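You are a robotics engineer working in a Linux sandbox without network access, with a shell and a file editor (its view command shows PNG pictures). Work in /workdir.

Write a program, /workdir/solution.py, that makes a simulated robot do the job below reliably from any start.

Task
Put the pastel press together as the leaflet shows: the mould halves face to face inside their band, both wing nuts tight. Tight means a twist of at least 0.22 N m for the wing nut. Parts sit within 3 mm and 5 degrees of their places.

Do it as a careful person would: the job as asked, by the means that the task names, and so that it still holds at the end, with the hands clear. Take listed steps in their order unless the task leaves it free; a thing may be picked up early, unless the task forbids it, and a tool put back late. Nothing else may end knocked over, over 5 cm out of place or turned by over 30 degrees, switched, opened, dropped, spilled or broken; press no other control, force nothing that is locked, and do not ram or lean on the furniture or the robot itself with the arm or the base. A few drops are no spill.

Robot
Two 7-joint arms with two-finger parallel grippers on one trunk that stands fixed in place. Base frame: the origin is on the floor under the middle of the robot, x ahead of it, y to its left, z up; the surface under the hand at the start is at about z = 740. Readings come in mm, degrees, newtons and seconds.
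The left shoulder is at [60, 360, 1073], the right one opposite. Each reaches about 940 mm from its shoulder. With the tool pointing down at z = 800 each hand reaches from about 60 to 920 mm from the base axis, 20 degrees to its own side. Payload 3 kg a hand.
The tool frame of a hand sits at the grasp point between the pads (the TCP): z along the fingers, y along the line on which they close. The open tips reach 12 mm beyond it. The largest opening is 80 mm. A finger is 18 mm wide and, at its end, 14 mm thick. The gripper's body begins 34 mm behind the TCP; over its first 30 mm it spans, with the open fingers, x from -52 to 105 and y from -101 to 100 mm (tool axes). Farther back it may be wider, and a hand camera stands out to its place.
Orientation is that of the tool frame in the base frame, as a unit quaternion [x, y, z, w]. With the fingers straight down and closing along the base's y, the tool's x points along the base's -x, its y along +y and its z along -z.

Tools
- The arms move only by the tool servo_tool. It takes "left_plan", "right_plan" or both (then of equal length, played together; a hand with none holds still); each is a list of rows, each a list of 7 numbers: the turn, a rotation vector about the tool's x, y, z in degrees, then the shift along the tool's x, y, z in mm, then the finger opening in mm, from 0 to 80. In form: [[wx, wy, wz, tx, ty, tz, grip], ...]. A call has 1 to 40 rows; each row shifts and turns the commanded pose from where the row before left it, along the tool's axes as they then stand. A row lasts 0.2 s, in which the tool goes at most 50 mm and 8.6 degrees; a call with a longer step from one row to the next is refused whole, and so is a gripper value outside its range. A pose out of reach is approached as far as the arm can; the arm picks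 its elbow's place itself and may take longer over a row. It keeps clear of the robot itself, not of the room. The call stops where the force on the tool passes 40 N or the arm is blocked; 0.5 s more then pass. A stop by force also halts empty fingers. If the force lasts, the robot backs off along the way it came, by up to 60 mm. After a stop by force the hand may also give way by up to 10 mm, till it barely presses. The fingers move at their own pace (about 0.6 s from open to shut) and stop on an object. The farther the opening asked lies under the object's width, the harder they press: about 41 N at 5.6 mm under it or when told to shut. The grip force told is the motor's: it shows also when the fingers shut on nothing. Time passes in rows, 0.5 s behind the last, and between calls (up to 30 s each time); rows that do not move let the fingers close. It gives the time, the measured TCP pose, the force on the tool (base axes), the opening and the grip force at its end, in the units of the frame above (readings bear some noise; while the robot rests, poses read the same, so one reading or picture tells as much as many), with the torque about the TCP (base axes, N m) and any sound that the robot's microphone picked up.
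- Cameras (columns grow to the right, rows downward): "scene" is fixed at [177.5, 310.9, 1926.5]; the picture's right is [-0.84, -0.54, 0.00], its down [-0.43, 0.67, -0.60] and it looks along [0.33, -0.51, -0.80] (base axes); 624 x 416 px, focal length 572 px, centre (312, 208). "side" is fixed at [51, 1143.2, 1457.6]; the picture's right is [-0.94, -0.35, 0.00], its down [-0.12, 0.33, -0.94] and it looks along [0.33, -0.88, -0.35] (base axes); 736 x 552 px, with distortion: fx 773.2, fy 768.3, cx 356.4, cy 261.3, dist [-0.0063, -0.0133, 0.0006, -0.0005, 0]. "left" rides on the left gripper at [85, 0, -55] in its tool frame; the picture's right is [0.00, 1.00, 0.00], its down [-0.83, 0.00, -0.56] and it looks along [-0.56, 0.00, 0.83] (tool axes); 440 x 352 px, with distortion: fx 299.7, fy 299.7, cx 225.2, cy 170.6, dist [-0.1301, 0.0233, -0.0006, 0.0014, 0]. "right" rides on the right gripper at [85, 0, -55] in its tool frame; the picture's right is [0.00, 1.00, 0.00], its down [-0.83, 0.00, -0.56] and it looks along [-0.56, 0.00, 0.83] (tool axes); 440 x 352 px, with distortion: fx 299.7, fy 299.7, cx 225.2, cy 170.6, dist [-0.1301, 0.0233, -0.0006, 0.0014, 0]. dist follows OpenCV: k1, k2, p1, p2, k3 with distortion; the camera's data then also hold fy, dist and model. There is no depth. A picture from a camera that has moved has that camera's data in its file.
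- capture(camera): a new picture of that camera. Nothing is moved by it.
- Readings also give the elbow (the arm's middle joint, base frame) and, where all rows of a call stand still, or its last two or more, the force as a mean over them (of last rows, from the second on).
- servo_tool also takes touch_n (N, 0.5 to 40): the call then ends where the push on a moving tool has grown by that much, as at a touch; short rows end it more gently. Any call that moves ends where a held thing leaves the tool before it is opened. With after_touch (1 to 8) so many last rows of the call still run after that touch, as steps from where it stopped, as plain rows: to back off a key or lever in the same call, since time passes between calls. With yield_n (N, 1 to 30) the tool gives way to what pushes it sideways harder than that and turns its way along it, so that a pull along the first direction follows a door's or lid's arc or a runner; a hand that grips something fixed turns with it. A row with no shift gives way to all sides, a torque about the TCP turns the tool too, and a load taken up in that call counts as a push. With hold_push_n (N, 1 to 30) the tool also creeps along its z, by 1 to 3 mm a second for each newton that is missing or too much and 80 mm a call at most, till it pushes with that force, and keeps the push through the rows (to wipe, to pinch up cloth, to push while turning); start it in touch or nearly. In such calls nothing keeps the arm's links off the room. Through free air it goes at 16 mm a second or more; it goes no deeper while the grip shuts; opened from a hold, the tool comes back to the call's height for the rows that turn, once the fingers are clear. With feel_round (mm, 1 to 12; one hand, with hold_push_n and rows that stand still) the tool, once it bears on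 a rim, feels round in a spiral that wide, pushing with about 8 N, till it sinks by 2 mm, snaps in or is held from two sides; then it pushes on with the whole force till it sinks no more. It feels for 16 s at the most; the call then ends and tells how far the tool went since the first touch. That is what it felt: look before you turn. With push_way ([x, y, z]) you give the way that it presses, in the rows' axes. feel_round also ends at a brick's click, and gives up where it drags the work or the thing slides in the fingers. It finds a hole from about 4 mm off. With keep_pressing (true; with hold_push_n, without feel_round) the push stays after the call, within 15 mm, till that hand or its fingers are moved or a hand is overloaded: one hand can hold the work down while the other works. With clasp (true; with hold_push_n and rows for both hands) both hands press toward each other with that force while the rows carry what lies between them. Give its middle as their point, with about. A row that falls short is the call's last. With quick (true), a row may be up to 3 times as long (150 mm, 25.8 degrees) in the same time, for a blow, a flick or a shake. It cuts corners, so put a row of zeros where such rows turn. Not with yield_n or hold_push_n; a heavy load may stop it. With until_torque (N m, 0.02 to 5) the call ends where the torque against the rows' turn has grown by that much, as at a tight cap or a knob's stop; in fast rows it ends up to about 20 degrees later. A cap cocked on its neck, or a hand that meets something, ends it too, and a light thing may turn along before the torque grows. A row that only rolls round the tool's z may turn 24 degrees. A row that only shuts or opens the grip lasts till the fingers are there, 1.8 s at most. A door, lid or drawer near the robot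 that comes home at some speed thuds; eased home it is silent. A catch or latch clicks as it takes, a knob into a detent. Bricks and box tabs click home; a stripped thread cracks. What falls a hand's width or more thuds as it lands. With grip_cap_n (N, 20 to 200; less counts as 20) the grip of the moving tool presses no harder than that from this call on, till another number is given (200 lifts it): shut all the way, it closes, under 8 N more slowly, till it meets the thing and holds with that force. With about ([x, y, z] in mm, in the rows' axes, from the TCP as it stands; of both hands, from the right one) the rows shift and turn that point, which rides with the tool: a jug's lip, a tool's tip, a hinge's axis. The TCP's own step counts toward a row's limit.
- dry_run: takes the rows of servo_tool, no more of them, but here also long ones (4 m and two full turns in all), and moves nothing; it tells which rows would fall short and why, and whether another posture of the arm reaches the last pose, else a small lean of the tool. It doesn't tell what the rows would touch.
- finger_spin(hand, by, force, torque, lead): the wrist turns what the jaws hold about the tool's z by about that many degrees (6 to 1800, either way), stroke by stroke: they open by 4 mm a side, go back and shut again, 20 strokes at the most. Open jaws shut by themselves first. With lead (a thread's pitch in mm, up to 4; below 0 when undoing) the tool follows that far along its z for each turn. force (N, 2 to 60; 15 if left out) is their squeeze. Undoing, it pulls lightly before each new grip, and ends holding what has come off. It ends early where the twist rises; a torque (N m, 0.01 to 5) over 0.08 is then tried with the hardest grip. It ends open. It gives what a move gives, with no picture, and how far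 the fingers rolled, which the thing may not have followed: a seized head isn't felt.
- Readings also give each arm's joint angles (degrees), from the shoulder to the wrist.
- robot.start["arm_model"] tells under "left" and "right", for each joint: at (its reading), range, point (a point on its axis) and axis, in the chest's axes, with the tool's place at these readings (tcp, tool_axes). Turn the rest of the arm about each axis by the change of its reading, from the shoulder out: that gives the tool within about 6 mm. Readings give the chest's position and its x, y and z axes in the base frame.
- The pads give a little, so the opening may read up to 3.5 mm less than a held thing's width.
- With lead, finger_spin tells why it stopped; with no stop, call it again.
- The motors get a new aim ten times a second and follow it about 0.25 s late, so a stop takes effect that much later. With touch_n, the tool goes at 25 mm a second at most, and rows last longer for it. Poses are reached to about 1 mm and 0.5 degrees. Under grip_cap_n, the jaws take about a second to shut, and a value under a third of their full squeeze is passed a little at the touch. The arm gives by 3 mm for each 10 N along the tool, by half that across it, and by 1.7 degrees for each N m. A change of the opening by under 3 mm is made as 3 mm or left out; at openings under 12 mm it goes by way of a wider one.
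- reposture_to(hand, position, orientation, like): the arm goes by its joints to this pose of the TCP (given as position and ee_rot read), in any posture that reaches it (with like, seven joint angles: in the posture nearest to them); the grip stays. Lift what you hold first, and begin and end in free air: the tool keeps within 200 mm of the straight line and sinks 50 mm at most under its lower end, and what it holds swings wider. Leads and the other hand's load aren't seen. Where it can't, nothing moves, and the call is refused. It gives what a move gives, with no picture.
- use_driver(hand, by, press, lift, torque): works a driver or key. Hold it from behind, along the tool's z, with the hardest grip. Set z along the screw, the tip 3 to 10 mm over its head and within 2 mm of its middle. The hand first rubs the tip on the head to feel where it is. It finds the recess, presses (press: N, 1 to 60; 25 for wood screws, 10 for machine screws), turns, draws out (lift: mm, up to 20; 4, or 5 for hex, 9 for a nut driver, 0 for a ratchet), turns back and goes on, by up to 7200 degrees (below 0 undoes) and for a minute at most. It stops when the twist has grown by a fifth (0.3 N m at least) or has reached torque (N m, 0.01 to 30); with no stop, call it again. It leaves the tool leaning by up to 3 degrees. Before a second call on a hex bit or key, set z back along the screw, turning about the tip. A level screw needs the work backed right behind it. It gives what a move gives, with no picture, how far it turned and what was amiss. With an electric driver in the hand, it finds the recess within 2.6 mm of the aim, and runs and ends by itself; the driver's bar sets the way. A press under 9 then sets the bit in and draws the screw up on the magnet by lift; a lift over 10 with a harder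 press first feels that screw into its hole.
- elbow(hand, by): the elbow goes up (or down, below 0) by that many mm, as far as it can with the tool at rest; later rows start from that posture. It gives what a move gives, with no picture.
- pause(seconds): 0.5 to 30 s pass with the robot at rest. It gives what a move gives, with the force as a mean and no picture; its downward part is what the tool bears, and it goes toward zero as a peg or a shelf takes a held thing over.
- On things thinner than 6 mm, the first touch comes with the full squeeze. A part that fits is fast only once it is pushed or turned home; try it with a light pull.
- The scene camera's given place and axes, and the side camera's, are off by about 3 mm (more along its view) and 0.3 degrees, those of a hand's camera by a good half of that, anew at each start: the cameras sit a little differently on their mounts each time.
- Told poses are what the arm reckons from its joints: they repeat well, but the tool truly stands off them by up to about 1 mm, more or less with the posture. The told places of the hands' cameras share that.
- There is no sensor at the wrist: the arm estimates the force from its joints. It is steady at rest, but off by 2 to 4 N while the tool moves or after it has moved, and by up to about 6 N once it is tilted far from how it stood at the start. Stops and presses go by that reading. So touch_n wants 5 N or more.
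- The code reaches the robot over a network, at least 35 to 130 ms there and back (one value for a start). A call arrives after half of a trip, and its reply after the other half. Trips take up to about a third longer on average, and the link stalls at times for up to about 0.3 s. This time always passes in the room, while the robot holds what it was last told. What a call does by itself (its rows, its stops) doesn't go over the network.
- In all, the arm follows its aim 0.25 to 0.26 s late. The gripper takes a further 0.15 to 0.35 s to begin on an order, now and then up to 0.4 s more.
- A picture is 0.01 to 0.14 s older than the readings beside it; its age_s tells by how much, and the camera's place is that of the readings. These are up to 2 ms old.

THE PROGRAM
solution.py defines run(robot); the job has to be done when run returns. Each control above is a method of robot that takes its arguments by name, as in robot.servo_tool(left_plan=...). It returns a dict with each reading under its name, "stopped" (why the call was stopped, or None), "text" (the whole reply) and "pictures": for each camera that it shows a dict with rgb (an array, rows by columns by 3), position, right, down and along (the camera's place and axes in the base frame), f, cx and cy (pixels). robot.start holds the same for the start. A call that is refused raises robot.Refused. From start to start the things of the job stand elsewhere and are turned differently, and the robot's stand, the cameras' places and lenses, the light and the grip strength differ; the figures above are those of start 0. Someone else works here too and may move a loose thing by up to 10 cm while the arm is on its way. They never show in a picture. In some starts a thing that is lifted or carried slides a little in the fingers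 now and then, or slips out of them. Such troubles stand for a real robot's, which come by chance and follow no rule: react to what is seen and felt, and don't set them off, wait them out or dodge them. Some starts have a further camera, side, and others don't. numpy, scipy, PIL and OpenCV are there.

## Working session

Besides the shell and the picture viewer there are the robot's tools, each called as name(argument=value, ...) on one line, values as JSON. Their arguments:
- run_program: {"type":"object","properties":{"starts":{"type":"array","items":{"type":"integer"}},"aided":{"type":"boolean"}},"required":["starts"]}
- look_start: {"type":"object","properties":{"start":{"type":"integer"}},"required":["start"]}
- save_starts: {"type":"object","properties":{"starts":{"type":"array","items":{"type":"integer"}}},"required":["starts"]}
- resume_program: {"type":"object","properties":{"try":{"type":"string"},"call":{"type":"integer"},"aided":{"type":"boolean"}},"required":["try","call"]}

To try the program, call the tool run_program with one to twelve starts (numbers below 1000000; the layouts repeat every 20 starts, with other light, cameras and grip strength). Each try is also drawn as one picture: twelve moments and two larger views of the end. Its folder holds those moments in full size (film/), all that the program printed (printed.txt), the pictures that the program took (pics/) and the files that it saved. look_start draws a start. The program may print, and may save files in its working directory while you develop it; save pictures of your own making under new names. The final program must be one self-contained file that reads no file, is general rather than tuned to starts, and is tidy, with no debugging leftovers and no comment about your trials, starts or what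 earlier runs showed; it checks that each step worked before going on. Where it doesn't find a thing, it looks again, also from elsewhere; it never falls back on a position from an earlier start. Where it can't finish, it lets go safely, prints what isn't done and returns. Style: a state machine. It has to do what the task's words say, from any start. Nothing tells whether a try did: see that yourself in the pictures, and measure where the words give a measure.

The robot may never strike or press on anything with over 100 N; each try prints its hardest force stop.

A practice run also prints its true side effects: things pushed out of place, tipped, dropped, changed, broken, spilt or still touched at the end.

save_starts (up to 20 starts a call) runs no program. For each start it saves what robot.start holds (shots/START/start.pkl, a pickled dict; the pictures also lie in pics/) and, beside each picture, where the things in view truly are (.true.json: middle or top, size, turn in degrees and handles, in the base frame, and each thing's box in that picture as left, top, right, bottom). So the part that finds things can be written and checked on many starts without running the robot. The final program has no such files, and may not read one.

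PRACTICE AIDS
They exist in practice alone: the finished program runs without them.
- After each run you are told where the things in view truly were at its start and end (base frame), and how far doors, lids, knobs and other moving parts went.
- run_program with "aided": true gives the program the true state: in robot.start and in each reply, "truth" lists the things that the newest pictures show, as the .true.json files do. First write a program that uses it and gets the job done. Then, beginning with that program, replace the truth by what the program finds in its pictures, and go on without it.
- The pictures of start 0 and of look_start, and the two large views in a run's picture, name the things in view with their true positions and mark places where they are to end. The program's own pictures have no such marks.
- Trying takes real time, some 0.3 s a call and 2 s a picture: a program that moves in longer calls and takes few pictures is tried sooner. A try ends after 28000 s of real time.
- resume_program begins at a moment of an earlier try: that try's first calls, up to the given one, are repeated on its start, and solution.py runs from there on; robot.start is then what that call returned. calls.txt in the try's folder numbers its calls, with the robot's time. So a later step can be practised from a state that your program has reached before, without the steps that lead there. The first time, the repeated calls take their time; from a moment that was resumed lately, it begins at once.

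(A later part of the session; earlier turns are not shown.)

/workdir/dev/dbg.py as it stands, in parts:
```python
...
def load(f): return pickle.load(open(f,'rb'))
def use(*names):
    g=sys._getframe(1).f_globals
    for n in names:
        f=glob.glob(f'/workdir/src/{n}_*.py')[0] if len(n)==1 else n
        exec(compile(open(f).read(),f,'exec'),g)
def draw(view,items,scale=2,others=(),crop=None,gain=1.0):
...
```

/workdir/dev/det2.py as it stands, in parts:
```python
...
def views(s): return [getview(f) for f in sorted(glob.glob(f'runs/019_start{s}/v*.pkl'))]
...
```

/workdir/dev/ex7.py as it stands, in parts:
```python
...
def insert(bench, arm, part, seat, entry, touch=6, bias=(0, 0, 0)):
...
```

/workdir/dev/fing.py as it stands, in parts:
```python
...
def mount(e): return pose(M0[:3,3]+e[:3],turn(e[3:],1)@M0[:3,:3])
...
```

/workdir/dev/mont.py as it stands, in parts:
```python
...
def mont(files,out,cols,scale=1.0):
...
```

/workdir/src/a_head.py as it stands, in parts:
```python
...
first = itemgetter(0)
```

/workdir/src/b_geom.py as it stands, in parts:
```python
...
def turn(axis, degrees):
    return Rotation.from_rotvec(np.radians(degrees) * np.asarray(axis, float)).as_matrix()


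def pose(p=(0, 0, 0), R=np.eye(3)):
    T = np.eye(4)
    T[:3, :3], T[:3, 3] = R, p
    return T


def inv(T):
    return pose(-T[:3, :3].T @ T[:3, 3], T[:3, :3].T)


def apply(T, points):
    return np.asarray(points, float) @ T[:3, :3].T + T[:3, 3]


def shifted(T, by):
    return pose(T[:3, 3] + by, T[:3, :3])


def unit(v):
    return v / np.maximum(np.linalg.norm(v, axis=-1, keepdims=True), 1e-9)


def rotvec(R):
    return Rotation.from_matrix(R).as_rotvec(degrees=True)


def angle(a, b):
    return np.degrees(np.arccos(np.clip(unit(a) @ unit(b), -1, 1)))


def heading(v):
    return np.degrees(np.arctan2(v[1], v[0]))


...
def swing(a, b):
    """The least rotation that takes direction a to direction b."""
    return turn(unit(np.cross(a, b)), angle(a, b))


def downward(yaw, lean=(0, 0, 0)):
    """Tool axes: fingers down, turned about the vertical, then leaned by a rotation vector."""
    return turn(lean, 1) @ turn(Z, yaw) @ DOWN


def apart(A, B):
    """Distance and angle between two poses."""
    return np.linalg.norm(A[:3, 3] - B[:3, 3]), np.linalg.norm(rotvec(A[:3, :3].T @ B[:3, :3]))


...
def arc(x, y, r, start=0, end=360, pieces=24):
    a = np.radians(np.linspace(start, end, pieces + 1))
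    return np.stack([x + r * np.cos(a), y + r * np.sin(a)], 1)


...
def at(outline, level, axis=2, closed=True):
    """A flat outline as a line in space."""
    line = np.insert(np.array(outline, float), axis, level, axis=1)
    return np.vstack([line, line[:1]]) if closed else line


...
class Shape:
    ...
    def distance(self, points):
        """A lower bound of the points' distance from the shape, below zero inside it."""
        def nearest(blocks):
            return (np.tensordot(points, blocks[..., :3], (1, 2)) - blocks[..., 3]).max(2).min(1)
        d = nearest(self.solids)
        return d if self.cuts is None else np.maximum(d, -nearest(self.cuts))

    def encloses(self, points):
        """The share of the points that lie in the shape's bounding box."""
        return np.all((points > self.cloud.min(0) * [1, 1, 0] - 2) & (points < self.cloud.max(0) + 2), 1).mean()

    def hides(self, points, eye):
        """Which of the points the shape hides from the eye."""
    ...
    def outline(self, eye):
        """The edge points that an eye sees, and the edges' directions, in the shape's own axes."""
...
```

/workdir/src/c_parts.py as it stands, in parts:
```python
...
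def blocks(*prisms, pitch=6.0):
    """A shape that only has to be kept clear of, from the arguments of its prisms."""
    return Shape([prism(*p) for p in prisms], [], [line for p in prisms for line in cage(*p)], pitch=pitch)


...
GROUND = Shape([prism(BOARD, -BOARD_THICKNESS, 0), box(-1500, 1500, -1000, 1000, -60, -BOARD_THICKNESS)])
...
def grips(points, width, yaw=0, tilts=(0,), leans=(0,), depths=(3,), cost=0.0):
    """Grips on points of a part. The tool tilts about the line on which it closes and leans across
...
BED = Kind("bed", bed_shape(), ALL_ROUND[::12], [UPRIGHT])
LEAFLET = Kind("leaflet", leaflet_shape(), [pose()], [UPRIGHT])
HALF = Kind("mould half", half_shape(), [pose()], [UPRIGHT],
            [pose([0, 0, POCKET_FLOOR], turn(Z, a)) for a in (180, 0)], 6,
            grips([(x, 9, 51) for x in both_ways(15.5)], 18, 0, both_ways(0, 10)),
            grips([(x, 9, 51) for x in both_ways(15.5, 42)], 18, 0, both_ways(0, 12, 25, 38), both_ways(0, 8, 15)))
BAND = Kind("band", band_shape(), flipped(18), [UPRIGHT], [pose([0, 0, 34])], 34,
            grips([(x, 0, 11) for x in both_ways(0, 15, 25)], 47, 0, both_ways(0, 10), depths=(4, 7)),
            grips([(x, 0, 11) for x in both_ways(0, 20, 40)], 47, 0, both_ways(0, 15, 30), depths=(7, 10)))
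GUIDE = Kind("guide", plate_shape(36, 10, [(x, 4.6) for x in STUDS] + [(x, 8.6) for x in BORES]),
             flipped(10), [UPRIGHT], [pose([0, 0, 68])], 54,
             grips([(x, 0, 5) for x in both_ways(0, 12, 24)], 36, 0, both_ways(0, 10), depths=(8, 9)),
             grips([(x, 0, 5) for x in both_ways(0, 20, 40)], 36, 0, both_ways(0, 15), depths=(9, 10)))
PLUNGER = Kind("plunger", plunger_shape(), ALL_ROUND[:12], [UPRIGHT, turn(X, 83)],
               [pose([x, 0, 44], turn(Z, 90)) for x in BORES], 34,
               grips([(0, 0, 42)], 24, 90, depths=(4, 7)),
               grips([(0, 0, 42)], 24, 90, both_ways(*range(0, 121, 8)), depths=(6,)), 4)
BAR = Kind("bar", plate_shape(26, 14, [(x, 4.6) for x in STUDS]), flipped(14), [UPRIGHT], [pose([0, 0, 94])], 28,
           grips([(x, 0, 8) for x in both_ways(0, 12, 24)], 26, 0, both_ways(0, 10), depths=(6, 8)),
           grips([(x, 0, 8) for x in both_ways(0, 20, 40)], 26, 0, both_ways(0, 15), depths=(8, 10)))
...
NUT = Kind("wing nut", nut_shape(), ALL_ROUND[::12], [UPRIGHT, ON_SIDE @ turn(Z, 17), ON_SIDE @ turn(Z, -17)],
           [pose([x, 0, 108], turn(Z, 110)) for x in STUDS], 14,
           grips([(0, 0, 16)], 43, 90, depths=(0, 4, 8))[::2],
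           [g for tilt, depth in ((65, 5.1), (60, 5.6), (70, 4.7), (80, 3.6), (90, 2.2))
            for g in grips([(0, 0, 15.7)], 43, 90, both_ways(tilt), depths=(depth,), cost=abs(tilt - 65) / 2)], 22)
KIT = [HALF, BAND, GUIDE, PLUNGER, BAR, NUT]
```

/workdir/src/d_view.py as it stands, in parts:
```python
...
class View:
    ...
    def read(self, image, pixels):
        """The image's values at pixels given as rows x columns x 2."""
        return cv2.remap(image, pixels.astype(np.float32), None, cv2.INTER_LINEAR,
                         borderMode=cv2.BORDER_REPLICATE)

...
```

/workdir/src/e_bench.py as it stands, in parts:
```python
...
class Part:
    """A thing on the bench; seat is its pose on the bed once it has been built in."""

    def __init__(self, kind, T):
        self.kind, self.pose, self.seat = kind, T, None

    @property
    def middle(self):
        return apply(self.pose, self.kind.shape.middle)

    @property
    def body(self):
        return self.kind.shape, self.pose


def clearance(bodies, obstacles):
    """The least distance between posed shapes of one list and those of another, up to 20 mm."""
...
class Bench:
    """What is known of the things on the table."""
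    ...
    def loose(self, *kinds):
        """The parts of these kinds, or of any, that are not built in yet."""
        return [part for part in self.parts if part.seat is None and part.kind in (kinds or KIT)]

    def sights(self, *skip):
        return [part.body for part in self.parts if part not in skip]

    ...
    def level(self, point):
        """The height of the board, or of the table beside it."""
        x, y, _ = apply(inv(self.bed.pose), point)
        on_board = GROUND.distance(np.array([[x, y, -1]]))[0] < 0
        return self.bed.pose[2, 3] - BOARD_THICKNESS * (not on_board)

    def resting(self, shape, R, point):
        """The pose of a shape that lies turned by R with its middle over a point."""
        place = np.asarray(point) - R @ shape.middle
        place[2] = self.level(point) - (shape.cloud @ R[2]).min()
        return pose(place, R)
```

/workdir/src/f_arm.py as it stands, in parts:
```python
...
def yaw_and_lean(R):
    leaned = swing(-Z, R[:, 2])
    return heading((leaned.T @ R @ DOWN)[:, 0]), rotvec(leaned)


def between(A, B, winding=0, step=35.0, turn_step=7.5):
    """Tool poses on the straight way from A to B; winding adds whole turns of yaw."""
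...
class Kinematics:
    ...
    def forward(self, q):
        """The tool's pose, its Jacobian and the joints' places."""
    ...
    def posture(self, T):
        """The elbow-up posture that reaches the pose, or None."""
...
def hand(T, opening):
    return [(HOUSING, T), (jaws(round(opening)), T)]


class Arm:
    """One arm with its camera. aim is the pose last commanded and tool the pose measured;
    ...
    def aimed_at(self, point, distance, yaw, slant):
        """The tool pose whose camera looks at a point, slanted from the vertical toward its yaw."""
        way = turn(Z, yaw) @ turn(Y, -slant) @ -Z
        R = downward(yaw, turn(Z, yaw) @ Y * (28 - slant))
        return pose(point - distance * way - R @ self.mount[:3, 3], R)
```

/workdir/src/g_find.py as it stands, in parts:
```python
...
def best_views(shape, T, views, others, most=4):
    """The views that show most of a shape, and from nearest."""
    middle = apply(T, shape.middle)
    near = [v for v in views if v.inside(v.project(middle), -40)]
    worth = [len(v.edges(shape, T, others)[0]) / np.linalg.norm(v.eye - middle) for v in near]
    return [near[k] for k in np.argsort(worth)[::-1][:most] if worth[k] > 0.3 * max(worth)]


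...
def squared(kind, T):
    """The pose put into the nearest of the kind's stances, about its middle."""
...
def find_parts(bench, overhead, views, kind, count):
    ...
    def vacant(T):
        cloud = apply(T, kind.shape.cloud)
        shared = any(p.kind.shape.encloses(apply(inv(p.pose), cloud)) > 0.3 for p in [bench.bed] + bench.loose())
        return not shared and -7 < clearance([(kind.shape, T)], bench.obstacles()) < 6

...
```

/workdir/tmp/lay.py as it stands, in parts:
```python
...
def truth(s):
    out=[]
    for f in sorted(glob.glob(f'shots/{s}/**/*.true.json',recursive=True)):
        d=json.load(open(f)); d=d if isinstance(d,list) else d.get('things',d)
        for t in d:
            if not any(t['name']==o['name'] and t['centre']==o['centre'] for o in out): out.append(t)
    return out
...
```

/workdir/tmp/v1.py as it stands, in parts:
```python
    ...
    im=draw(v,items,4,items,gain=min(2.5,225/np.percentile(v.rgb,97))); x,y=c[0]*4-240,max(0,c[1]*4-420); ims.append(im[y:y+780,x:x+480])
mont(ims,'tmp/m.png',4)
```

```bash
cd /workdir && python3 - <<'E'
s=open('src/g_find.py').read()
s=s.replace('''        shared = any(p.kind.shape.encloses(apply(inv(p.pose), cloud)) > 0.3 for p in [bench.bed] + bench.loose())
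''','''        shared = any(part.kind.shape.encloses(apply(inv(part.pose), cloud + lift * Z)) > 0.3
                     for part in [bench.bed] + bench.loose() for lift in (0, 12))
''')
open('src/g_find.py','w').write(s)

s=open('src/e_bench.py').read()
s=s.replace('''    @property
    def body(self):''','''    @property
    def tilt(self):
        return min(angle((self.pose @ twin)[:3, 2], Z) for twin in self.kind.twins)

    @property
    def body(self):''')
s=s.replace('''    def resting(self''','''    def flat(self, points):
        """Whether the points are all over the board, or all beside it."""
        beside = GROUND.distance(apply(inv(self.bed.pose), points) * [1, 1, 0] - Z) > 0
        return beside.all() or not beside.any()

    def place_bed(self, T):
        for part in self.parts:
            if part.seat is not None:
                part.pose = T @ inv(self.bed.pose) @ part.pose
        self.bed.pose = T

    def resting(self''')
open('src/e_bench.py','w').write(s)
E
cat > src/h_plan.py <<'E'


# ---------------------------------------------------------------------------------- planning

APPROACH, RELEASE = 45, 6
SPOTS = [(x, y, 0) for x in range(-340, 341, 34) for y in (-290, -262, -185, -160, -135, -110, -85, -40)]


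class Take(NamedTuple):
    """A way to take a part: the arm, the grip, the part's pose in which the grip applies, the opening."""
    arm: Arm
    grip: Grip
    frame: np.ndarray
    opening: float

    @property
    def tool(self):
        return self.frame @ self.grip.tool


def backed(T, by):
    return T @ pose([0, 0, -by])


def grip_frames(part):
    """The poses in which to try a part's grips. A round part on its side is rolled till its x is level."""
    T = part.pose
    if part.kind.slack and part.tilt > 45:
        across = unit(np.cross(Z, T[:3, 2]))
        return [pose(T[:3, 3], np.stack([across, np.cross(T[:3, 2], across), T[:3, 2]], 1))]
    return [T @ twin for twin in part.kind.twins]


def tool_cost(T):
    """How awkward a tool pose is: leaning, and turned far from the robot."""
    yaw, lean = yaw_and_lean(T[:3, :3])
    return 0.3 * np.linalg.norm(lean) + abs(yaw) / 60


def takes(arm, part, grips):
    """The ways in which an arm can take a part where it lies; the roomy and easy ones come first."""
    obstacles, graze = arm.bench.obstacles(), 3 if part.kind is NUT else 1
    options = [(g.cost + tool_cost(frame @ g.tool) * (part.tilt < 45), g, frame)
               for frame in grip_frames(part) for g in grips if (frame @ g.tool)[2, 2] < -0.6]
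    cramped = []
    for _, g, frame in sorted(options, key=first):
        T = frame @ g.tool
        if arm.kin.posture(T) is None or arm.kin.posture(shifted(T, APPROACH * Z)) is None:
            continue
        for extra in (14, 8):
            way_in = [b for by in (0, 15, APPROACH) for b in hand(shifted(backed(T, by), graze * Z), g.width + extra)]
            if clearance(way_in, obstacles) > 1.7:
                take = Take(arm, g, frame, g.width + extra)
                if extra > 8 and clearance(hand(shifted(T, 8 * Z), take.opening), arm.bench.obstacles(part)) > 6:
                    yield take
                else:
                    cramped.append(take)
                break
    yield from cramped


def direct_take(arm, part, seat):
    """A way to take a part with which it can be built in at once, or None."""
    def fits_press(g):
        T = arm.bench.bed.pose @ seat @ g.tool
        way_in = [b for by in (0, 15, 30) for b in hand(shifted(T, by * Z), g.width + RELEASE)]
        return (all(arm.kin.posture(shifted(T, by * Z)) is not None for by in (0, part.kind.entry + 20))
                and clearance(way_in, arm.bench.obstacles(part)) > 1)
    if part.tilt > 30:
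        return None
    return next(takes(arm, part, [g for g in part.kind.grips if fits_press(g)]), None)


def free_spots(bench, part):
    """Places on flat ground with room for a part; the roomy ones near the robot's middle come first."""
    reach = part.kind.shape.radius + 8
    post = blocks((arc(0, 0, reach, pieces=8)[:-1], 2, 40), pitch=12.0)
    spots = []
    for spot in apply(bench.bed.pose, SPOTS):
        T = pose([*spot[:2], bench.level(spot)])
        others = [body for body in bench.obstacles(part) if body[0] is not GROUND]
        room = clearance([(post, T)], others)
        if room > 4 and bench.flat(apply(T, post.cloud)):
            spots.append((np.linalg.norm(spot[:2] - (570, -250)) - 15 * room, spot))
    return [spot for _, spot in sorted(spots, key=first)]


def postures_to_leave(part, held, stand_up):
    """The tool's axes for setting down a held part, with yaw to be added: upright, or as it lay."""
    tool = part.pose[:3, :3] @ held[:3, :3].T
    if not stand_up:
        return [squared(part.kind, part.pose)[:3, :3] @ held[:3, :3].T]
    up = max(((part.pose @ twin)[:3, 2] for twin in part.kind.twins), key=itemgetter(2))
    upright = swing(up, Z) @ tool
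    lean = rotvec(swing(upright[:, 2], -Z))
    slack = min(part.kind.slack, np.linalg.norm(lean))
    return [turn(unit(lean), share * slack) @ upright for share in ((0.8, 1) if slack else (0,))]


def landings(arm, part, held, opening, spots, stand_up):
    """The poses in which an arm can leave a held part; held is its pose in the tool's axes."""
    bench, shape = arm.bench, part.kind.shape
    obstacles, graze = bench.obstacles(part), 3 if part.kind is NUT else 1
    for axes in postures_to_leave(part, held, stand_up):
        trial = bench.resting(shape, axes @ held[:3, :3], apply(bench.bed.pose, Z)) @ inv(held)
        if clearance(hand(shifted(trial, graze * Z), opening), [(GROUND, bench.bed.pose)]) < 1.7:
            continue
        turned = sorted((turn(Z, a) @ axes for a in range(0, 360, 30)), key=lambda R: tool_cost(pose(R=R)))
        for spot, R in itertools.product(spots, turned):
            T = bench.resting(shape, R @ held[:3, :3], spot)
            tool = T @ inv(held)
            if (all(arm.kin.posture(shifted(tool, by * Z)) is not None for by in (0, 90))
                    and clearance(hand(shifted(tool, 8 * Z), opening + 10), obstacles) > 6):
                yield T
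        return


def good_landing(arm, builder, part, seat, held, opening, spots, stand_up):
    """A landing from which the builder can go on with the part, or None."""
    bench = arm.bench
    known = list(bench.parts)
    for T in itertools.islice(landings(arm, part, held, opening, spots, stand_up), 40):
        landed = Part(part.kind, stood(bench, part.kind, T) if stand_up else T)
        bench.parts = [landed if p is part else p for p in known]
        usable = direct_take(builder, landed, seat) if stand_up else lift_take(builder, landed, spots)
        bench.parts = known
        if usable:
            return T
    return None


def stood(bench, kind, T):
    """The pose to which a part rocks when it is left nearly upright."""
    up = max(((T @ twin)[:3, 2] for twin in kind.twins), key=itemgetter(2))
    return bench.resting(kind.shape, swing(up, Z) @ T[:3, :3], apply(T, kind.shape.middle))


def lift_take(arm, part, spots):
    """A way to take a lying part with which it can be stood up, or None."""
    for take in takes(arm, part, part.kind.spare_grips):
        if next(landings(arm, part, inv(take.tool) @ part.pose, take.opening, spots[:3], True), None) is not None:
            return take
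    return None


def staging_take(arms, part, seat, stand_up):
    """A way to take a part with which it can be moved to a better place, or None."""
    spots = free_spots(arms[0].bench, part)
    for arm in arms:
        for take in itertools.islice(takes(arm, part, part.kind.spare_grips + part.kind.grips), 24):
            held = inv(take.tool) @ part.pose
            if good_landing(arm, arms[0], part, seat, held, take.opening, spots, stand_up) is not None:
                return take
    return None


def shove(arms, part):
    """A straight push with shut fingers that takes a low part into the open: arm, start, end; or None."""
    bench, shape = arms[0].bench, part.kind.shape
    cloud, options = apply(part.pose, shape.cloud), []
    obstacles = bench.obstacles(part)
    others = [body for body in obstacles if body[0] is not GROUND]
    for bearing in range(0, 360, 15):
        way = turn(Z, bearing) @ X
        start = part.middle + way * (((cloud - part.middle) @ way).min() - 14)
        end = start + 55 * way
        start[2] = end[2] = max(bench.level(start + s * way) for s in range(-12, 70, 4)) + 14
        left = shifted(part.pose, 50 * way)
        around = apply(left, shape.middle) + at(arc(0, 0, shape.radius + 12, pieces=8), 0)
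        if (bench.flat(around) and bench.level(around[0]) <= bench.level(part.middle)
                and clearance([(shape, shifted(part.pose, s * way)) for s in (15, 30)], others) > 2):
            room = clearance([(blocks((arc(0, 0, 45, pieces=8)[:-1], 0, 20), pitch=12.0), pose(around.mean(0)))], others)
            edge = np.mean([bench.level(part.middle - way * s) for s in range(0, 40, 4)]) - bench.level(around[0])
            options += [(room + 2 * edge, pose(start, R), pose(end, R)) for R in map(downward, (bearing, bearing + 180))]
    for arm, (_, A, B) in itertools.product(arms, sorted(options, key=first, reverse=True)):
        if (all(arm.kin.posture(T) is not None for T in (A, B))
                and clearance([b for T in [A] + between(A, B, step=14) for b in hand(T, 0)], obstacles) > 1.5):
            return arm, A, B
    return None


def viewpoints(arm, part, distance):
    """Two tool poses from which the camera sees a part well, from directions well apart."""
    obstacles, others, shape = arm.bench.obstacles(), arm.bench.sights(part), part.kind.shape
    options = []
    for yaw, slant in itertools.product(range(-135, 136, 45), (22, 38)):
        T = arm.aimed_at(part.middle, distance, yaw, slant)
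        if arm.kin.posture(T) is not None and clearance(hand(T, 80), obstacles) > 12:
            eye = apply(T, arm.mount[:3, 3])
            points = apply(part.pose, shape.outline(apply(inv(part.pose), eye))[0])
            hidden = np.any([other.hides(apply(inv(P), points), apply(inv(P), eye)) for other, P in others], 0)
            options.append((1 - hidden.mean() - abs(yaw) / 2000, unit(eye - part.middle), T))
    pairs = [(a[0] + b[0] + min(angle(a[1], b[1]), 40) / 50, [a[2], b[2]]) for a, b in itertools.combinations(options, 2)]
    return max(pairs, key=first, default=(0, []))[1]
E
cat > dev/plan.py <<'E'
import sys; sys.path.insert(0,'/workdir/dev')
from det2 import *
use('a','b','c','d','e','f','g','h')
NAMES = {'mould half': HALF, 'steel mould band': BAND, 'red plunger guide': GUIDE, 'beech plunger': PLUNGER, 'black press bar': BAR, 'wing nut': NUT, 'press bed': BED}
K={k.name:k for k in KIT+[BED,LEAFLET]}
class Rb: pass
def bench_of(s):
    B=Bench(); f=f'tmp/found{200+s}.pkl'
    if glob.glob(f): B.parts=[Part(K[n],T) for n,T in load(f)]
    else:
        for t in truth(s):
            if t['name'] in NAMES:
                k=NAMES[t['name']]; R=turn(Z,t['yaw'])
                if t['tilt']>45: R=R@turn(X,t['tilt'])@turn(Z,17*(k is NUT))
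                elif t['tilt']: R=R@turn(Y,-t['tilt'])
                mid=k.shape.middle.copy()
                if k is BED: mid[2]=61
                B.parts.append(Part(k,pose(np.array(t['centre'])-R@mid,R)))
        B.parts.append(Part(LEAFLET,[p for p in B.parts if p.kind is BED][0].pose@pose([180,116,-11])))
    B.bed=[p for p in B.parts if p.kind is BED][0]
    r=Rb(); r.start=load(f'shots/{s}/start.pkl')
    return B,[Arm(r,'right',B),Arm(r,'left',B)]
def tl(T): y,l=yaw_and_lean(T[:3,:3]); return f'y{y:.0f}t{np.linalg.norm(l):.0f}'
if __name__=='__main__':
  for s in map(int,sys.argv[1:]):
    B,arms=bench_of(s); r=f'{s}:'; t0=time.time()
    for kind in KIT:
        for n,seat in enumerate(kind.seats):
            if not B.loose(kind): continue
            sv=pose([0,18.5,14]) if kind is HALF and n else seat
            part=min(B.loose(kind),key=lambda p:np.linalg.norm(p.middle-arms[0].kin.shoulder)+500*(p.tilt>45)); r+=' '+kind.name[:4]
            if not (viewpoints(arms[0],part,180) or viewpoints(arms[1],part,180)): r+='(NOVIEW)'
            for it in range(4):
                if direct_take(arms[0],part,sv): break
                for up in (True,False):
                    take=None if kind is NUT and 10<abs(part.tilt-90)<70 or (not up and part.tilt<45) else staging_take(arms,part,sv,up)
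                    if take: break
                if take:
                    H=inv(take.tool)@part.pose; T=good_landing(take.arm,arms[0],part,sv,H,take.opening,free_spots(B,part),up)
                    r+=f"[{take.arm.side[0]}{'U' if up else 'S'} {tl(take.tool)}>{tl(T@inv(H))} {T[0,3]:.0f},{T[1,3]:.0f}]"
                    part.pose=stood(B,kind,T) if up else T; continue
                sh=shove(arms,part)
                if not sh: r+='[STUCK]'; break
                w=unit((sh[2]-sh[1])[:3,3]); r+=f'[shove {heading(w):.0f}]'
                part.pose=B.resting(kind.shape,squared(kind,part.pose)[:3,:3],part.middle+50*w)
            part.seat=seat; part.pose=B.bed.pose@seat
    print(r,round(time.time()-t0),'s',flush=True)
E
export OMP_NUM_THREADS=1 OPENBLAS_NUM_THREADS=1; python3 dev/det3.py 214 | tail -1; (timeout 500 python3 dev/plan.py 0 1 2 3 4 5 6 7 8 9 > tmp/o1 2>&1 &  timeout 500 python3 dev/plan.py 10 11 12 13 14 15 16 17 18 19 > tmp/o2 2>&1; wait); cat tmp/o1 tmp/o2
```

```text
    moul 73/1 moul 66/1 band 67/1 guid 65/1 plun 69/2 plun 63/2 plun 58/2 bar 73/1 wing 61/2 wing 61/2 34 s
0: moul moul band guid plun plun plun bar wing[rU y91t30>y91t38 548,-304] wing[rS y109t10>y79t10 550,-289][rU y79t20>y-101t52 547,-303] 5 s
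1: moul moul[rU y49t12>y109t12 433,-306] band guid plun plun plun bar wing[lU y-42t20>y-162t52 545,-201] wing[rU y102t25>y42t47 551,-198] 6 s
2: moul moul band guid plun plun plun bar wing[rS y36t0>y-54t0 555,-209][rU y-54t20>y-84t52 548,-203] wing[rS y41t10>y101t10 546,-189][rU y101t20>y101t52 547,-197] 5 s
3: moul moul[rU y39t25>y99t25 504,-214] band guid plun plun plun[rU y-4t8>y-34t5 520,-248] bar wing[shove 150][rU y91t30>y91t38 599,-254] wing[shove -120][rU y-104t20>y-104t52 598,-253] 6 s
4: moul moul[rU y-77t26>y13t26 446,-245] band guid plun plun plun bar wing[rU y-159t25>y-39t47 551,-202] wing[rS y-18t0>y102t0 546,-189][rU y102t20>y102t52 547,-197] 6 s
5: moul moul[rU y59t12>y89t12 454,-246] band guid plun plun plun[STUCK] bar wing[rU y-164t25>y-44t47 550,-249] wing[rS y41t0>y-79t0 550,-258][rU y101t30>y71t38 546,-251] 6 s
6: moul[rU y-53t14>y67t14 453,-204] moul[rU y56t25>y86t25 432,-199] band guid plun plun plun bar wing[rU y66t30>y96t38 548,-204] wing[rU y-175t25>y-55t47 550,-203] 5 s
7: moul moul[rU y89t14>y-31t14 448,-224] band guid plun plun plun bar wing[rU y113t30>y83t38 547,-204] wing[rU y68t30>y98t38 549,-204] 5 s
8: moul[rU y-61t14>y-1t14 442,-178] moul[rU y76t29>y106t29 432,-170] band guid plun plun plun bar wing[STUCK] wing[lU y32t24>y62t47 549,-197] 5 s
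9: moul moul[rU y-81t14>y9t14 442,-239] band guid plun plun plun[STUCK] bar wing[rU y-166t24>y44t47 551,-248] wing[shove 30][rS y16t0>y-74t0 552,-261][rU y106t30>y76t38 548,-254] 6 s
10: moul moul band guid plun plun plun bar wing[shove 165][lS y-139t20>y11t20 458,-236][rU y-169t20>y101t52 546,-196] wing[rU y74t27>y44t47 549,-197] 6 s
11: moul moul[rU y68t25>y98t25 432,-204] band guid plun plun plun(NOVIEW)[STUCK] bar wing[rU y116t30>y86t38 547,-206] wing[rU y66t26>y-54t47 549,-205] 5 s
12: moul moul[rU y-18t40>y-48t40 434,-241] band guid plun plun plun bar wing wing[rS y-82t10>y-52t10 555,-209][rU y-52t20>y-82t52 548,-204] 5 s
13: moul[rU y-63t10>y-3t10 441,-246] moul[rU y0t25>y90t25 431,-235] band guid plun plun plun bar wing[STUCK] wing[rU y129t22>y-51t47 549,-203] 5 s
14: moul moul band guid plun plun plun[rU y0t3>y60t77 573,-163] bar wing[rU y166t25>y-44t47 550,-303] wing[shove -90][rS y-26t10>y-86t10 548,-312][rU y94t30>y64t38 545,-304] 5 s
15: moul[rU y-42t14>y78t14 432,-164] moul[rU y-17t39>y73t39 453,-171] band guid plun plun plun bar wing[shove 150][lU y-11t20>y-161t52 544,-202] wing[shove 165][STUCK] 6 s
16: moul moul band guid plun plun plun bar wing[STUCK] wing[rS y2t10>y-58t10 554,-260][rU y-58t20>y-88t52 548,-254] 4 s
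17: moul moul band guid plun plun plun bar wing[rU y70t25>y40t47 550,-199] wing[rS y159t10>y-51t10 555,-210][rU y-51t20>y-81t52 548,-205] 5 s
18: moul moul(NOVIEW)[lU y-80t39>y10t39 492,-239] band guid plun plun plun bar wing[shove 135][rU y-30t30>y90t38 598,-254] wing[shove 150][shove 90][shove 90][shove 90] 6 s
19: moul moul[rU y89t14>y-31t14 448,-224] band guid plun plun plun bar wing[rS y60t0>y90t0 548,-188][rU y90t20>y90t52 548,-196] wing[shove 165][rU y-71t20>y-101t52 547,-203] 7 s
```

```bash
cd /workdir && cat > tmp/x.py <<'E'
import sys; sys.path.insert(0,'/workdir/dev')
from plan import *
ims=[]
for s in (5,9,11,8,13,15,16,18):
    B,arms=bench_of(s); L=[p for p in B.parts if p.kind is LEAFLET][0]
    print(s,'leaflet',apply(inv(B.bed.pose),L.pose[:3,3]).round())
    for p in B.loose(PLUNGER,NUT):
        if p.tilt>45 and (p.kind is PLUNGER or B.level(p.middle)<745):
            print('  ',p.kind.name,p.middle.round(),apply(inv(B.bed.pose),p.middle).round(),'axis',round(heading(p.pose[:3,2])),round(p.tilt))
            if s!=16:
                vs=views(200+s); o=B.sights(p)
                for v in best_views(p.kind.shape,p.pose,vs,o,1):
                    im=draw(v,[p.body],2,o,(380,300),gain=1.3); cv2.putText(im,str(s),(4,16),0,.6,(0,255,255),2); ims.append(im)
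ims.append(cv2.resize(cv2.imread('start0/pics/000_scene.png'),(380,253)))
mont(ims,'tmp/m.png',4)
E
python3 tmp/x.py
```

```text
5 leaflet [191. 120. -11.]
   plunger [ 791. -656.  752.] [406.  63.   1.] axis -95 83
9 leaflet [200. 114. -11.]
   plunger [ 782. -747.  750.] [496.  49.  -1.] axis 69 83
11 leaflet [216. 118. -11.]
   plunger [ 860. -194.  751.] [ -7. 128.  -1.] axis 17 83
8 leaflet [200. 114. -11.]
   wing nut [ 498. -425.  750.] [ 224. -234.   -1.] axis -156 133
13 leaflet [219. 120. -11.]
   wing nut [ 497. -350.  749.] [ 149. -235.   -2.] axis 139 97
15 leaflet [200. 114. -11.]
   wing nut [ 500. -263.  749.] [  62. -233.   -2.] axis 169 89
16 leaflet [180. 116. -11.]
   wing nut [ 501. -318.  749.] [  68. -232.   -2.] axis -107 95
18 leaflet [200. 115. -11.]
   wing nut [ 558. -349.  750.] [  99. -225.   -1.] axis -30 83
```

View /workdir/tmp/m.png

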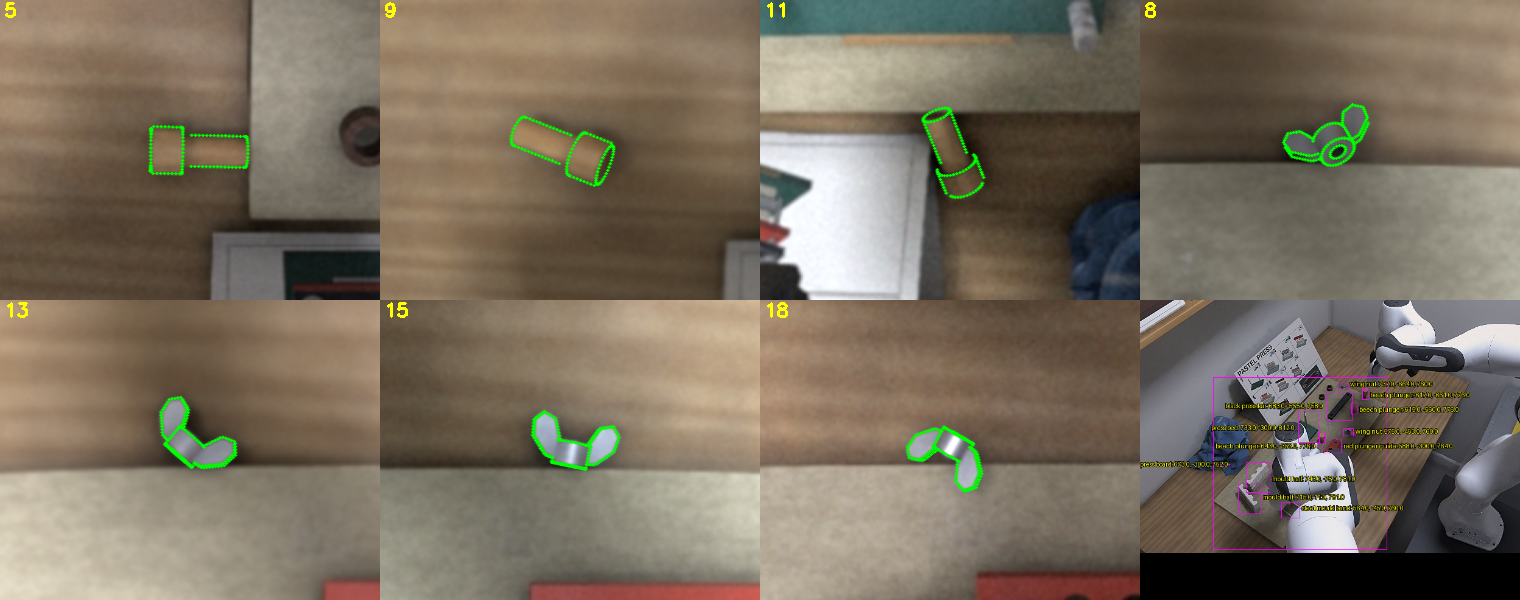

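```bash
cd /workdir && cat > tmp/x.py <<'E'
import sys; sys.path.insert(0,'/workdir/dev')
from plan import *
B,arms=bench_of(13); k=arms[0].kin; print(k.limits.T)
k.sound=lambda q:True
for p in ((520,-350,765),(480,-350,765),(445,-350,765),(445,-250,755),(420,-450,755),(791,-656,757),(782,-747,757),(860,-194,757)):
    print(p,[k.posture(pose(p,downward(y,l*Y))) for y,l in ((0,0),(0,-25))])
E
python3 tmp/x.py; python3 - <<'E'
import cv2,json,numpy as np
c=json.load(open('/workdir/start0/pics/000_scene.json')); im=cv2.imread('/workdir/shots/0/pics/'+[f for f in __import__('os').listdir('/workdir/shots/0/pics') if 'scene' in f and f.endswith('png')][0])
im=cv2.resize(im,None,fx=2,fy=2,interpolation=cv2.INTER_CUBIC)
for x in (300,350,400,450):
  for y in range(-900,401,100):
    d=np.array([x,y,740])-c['position']; u=c['cx']+c['f']*(d@c['right'])/(d@c['along']); v=c['cy']+c['f']*(d@c['down'])/(d@c['along'])
    cv2.circle(im,(int(2*u),int(2*v)),3,(0,0,255) if x==400 else (0,255,0),-1)
cv2.imwrite('/workdir/tmp/m.png',im)
E
```

```text
[[-164.  -99. -164.    6. -164.  -33. -209.]
 [ 164.   99.  164.  174.  164.  179.  119.]]
(520, -350, 765) [array([  1.21,  24.2 ,  -0.  , 142.77,   0.  ,  13.02,   1.23]), array([  4.  ,  30.55,  -2.65, 152.68,  -1.02, -28.2 ,   3.04])]
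(480, -350, 765) [array([  1.32,  21.03,  -0.  , 150.01,  -0.  ,   8.96,   1.34]), array([  4.76,  29.57,  -3.15, 158.96,  -1.  , -33.48,   3.35])]
(445, -350, 765) [array([  1.44,  18.54,   0.  , 156.12,  -0.  ,   5.34,   1.47]), array([  5.43,  29.38,  -3.54, 164.18,  -1.04, -38.47,   3.78])]
(445, -250, 755) [array([ 15.92,  21.66,   0.  , 152.89,  -0.  ,   5.45,  15.94]), array([ 51.16,  35.68, -30.78, 160.54,  -9.82, -35.19,  38.  ])]
(420, -450, 755) [array([-14.1 ,  19.91,   0.  , 157.89,  -0.  ,   2.2 , -14.07]), array([-45.7 ,  34.96,  26.15, 164.86,   5.74, -39.92, -31.85])]
(791, -656, 757) [array([-22.08,  73.36,  -0.01,  46.65,   0.01,  59.98, -22.07]), array([-29.43,  61.56,   9.1 ,  78.57,   9.59,  17.86, -35.19])]
(782, -747, 757) [None, array([-35.4 ,  68.17,   9.5 ,  64.93,  10.52,  26.43, -42.04])]
(860, -194, 757) [None, array([15.18, 66.47, -4.69, 68.96, -4.79, 20.41, 18.39])]
```

View /workdir/tmp/m.png

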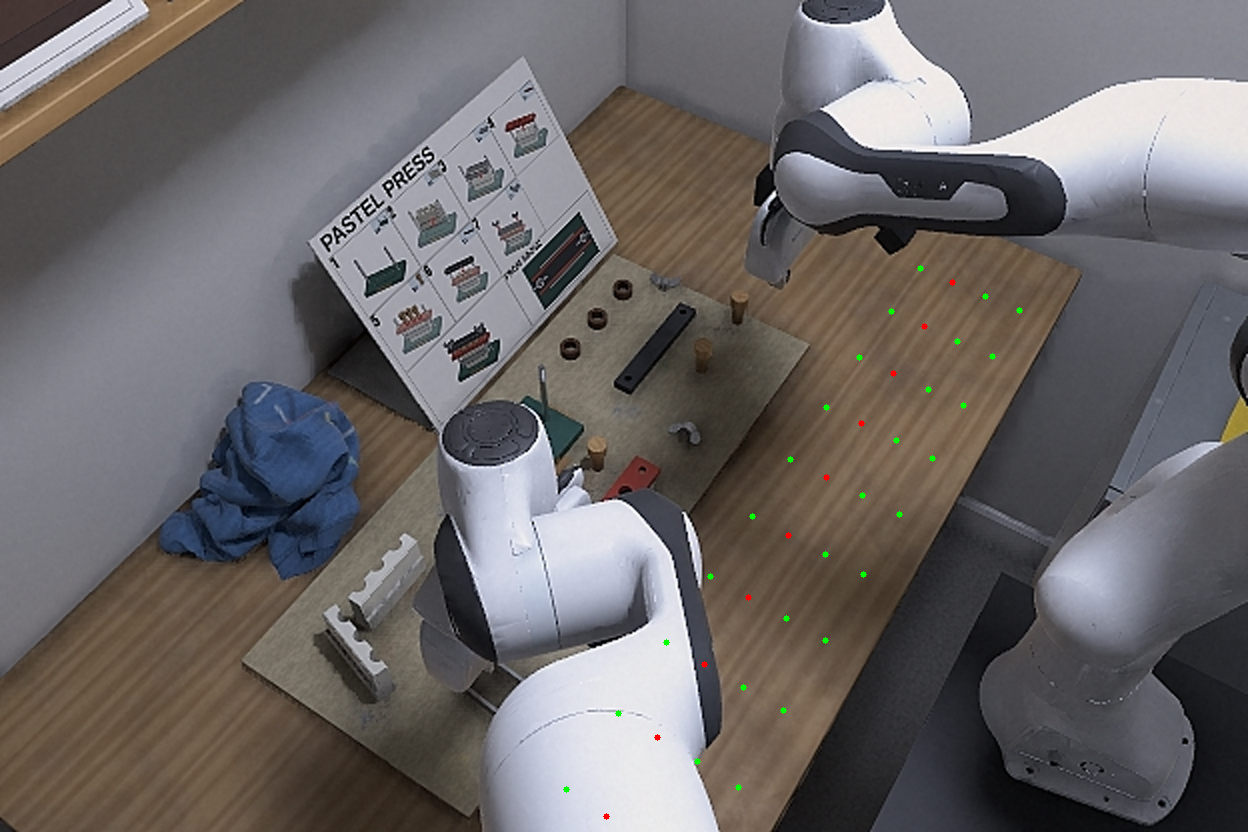

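```bash
cd /workdir && cat > tmp/x.py <<'E'
import sys; sys.path.insert(0,'/workdir/dev')
from plan import *
B,arms=bench_of(13); k=arms[0].kin
k.sound=lambda q:True
for p in ((650,-350,765),(520,-350,765),(480,-350,765),(445,-350,765),(400,-350,765),(445,-250,755)):
  for l in (0,-10,-20):
    q=k.posture(pose(p,downward(0,l*Y))); T,J,P=k.forward(q)
    print(p,l,q.round(),np.linalg.svd(J)[1][-2:])
print(P.round())
E
python3 tmp/x.py
```

```text
(650, -350, 765) 0 [  1.  37.  -0. 117.   0.  27.   1.] [2.4  2.23]
(650, -350, 765) -10 [  1.  36.  -0. 123.  -0.  11.   1.] [2.55 1.68]
(650, -350, 765) -20 [  2.  37.  -1. 128.  -1.  -5.   2.] [2.66 1.39]
(520, -350, 765) 0 [  1.  24.  -0. 143.   0.  13.   1.] [2.59 1.46]
(520, -350, 765) -10 [  2.  25.  -1. 148.  -1.  -3.   2.] [2.53 1.12]
(520, -350, 765) -20 [  3.  28.  -2. 152.  -1. -20.   3.] [2.42 1.28]
(480, -350, 765) 0 [  1.  21.  -0. 150.  -0.   9.   1.] [2.56 1.23]
(480, -350, 765) -10 [  2.  23.  -1. 155.  -1.  -7.   2.] [2.42 1.03]
(480, -350, 765) -20 [  4.  27.  -2. 158.  -1. -25.   3.] [2.25 1.34]
(445, -350, 765) 0 [  1.  19.   0. 156.  -0.   5.   1.] [2.49 1.05]
(445, -350, 765) -10 [  3.  21.  -1. 161.  -1. -11.   2.] [2.27 1.02]
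(445, -350, 765) -20 [  4.  26.  -3. 163.  -1. -29.   3.] [2.08 1.43]
(400, -350, 765) 0 [  2.  16.  -0. 164.  -0.   1.   2.] [2.32 0.85]
(400, -350, 765) -10 [  3.  19.  -2. 168.  -1. -17.   3.] [2.04 1.09]
(400, -350, 765) -20 [  5.  26.  -3. 170.  -1. -36.   3.] [1.84 1.55]
(445, -250, 755) 0 [ 16.  22.   0. 153.  -0.   5.  16.] [2.52 1.17]
(445, -250, 755) -10 [ 27.  24. -11. 157.  -9. -10.  26.] [2.35 1.11]
(445, -250, 755) -20 [ 44.  31. -26. 160. -11. -27.  35.] [2.11 1.54]
[[  60. -360. 1073.]
 [  60. -360. 1073.]
 [ 176. -247. 1344.]
 [ 247. -228. 1306.]
 [ 306. -300.  925.]
 [ 306. -300.  925.]
 [ 411. -250.  849.]]
```

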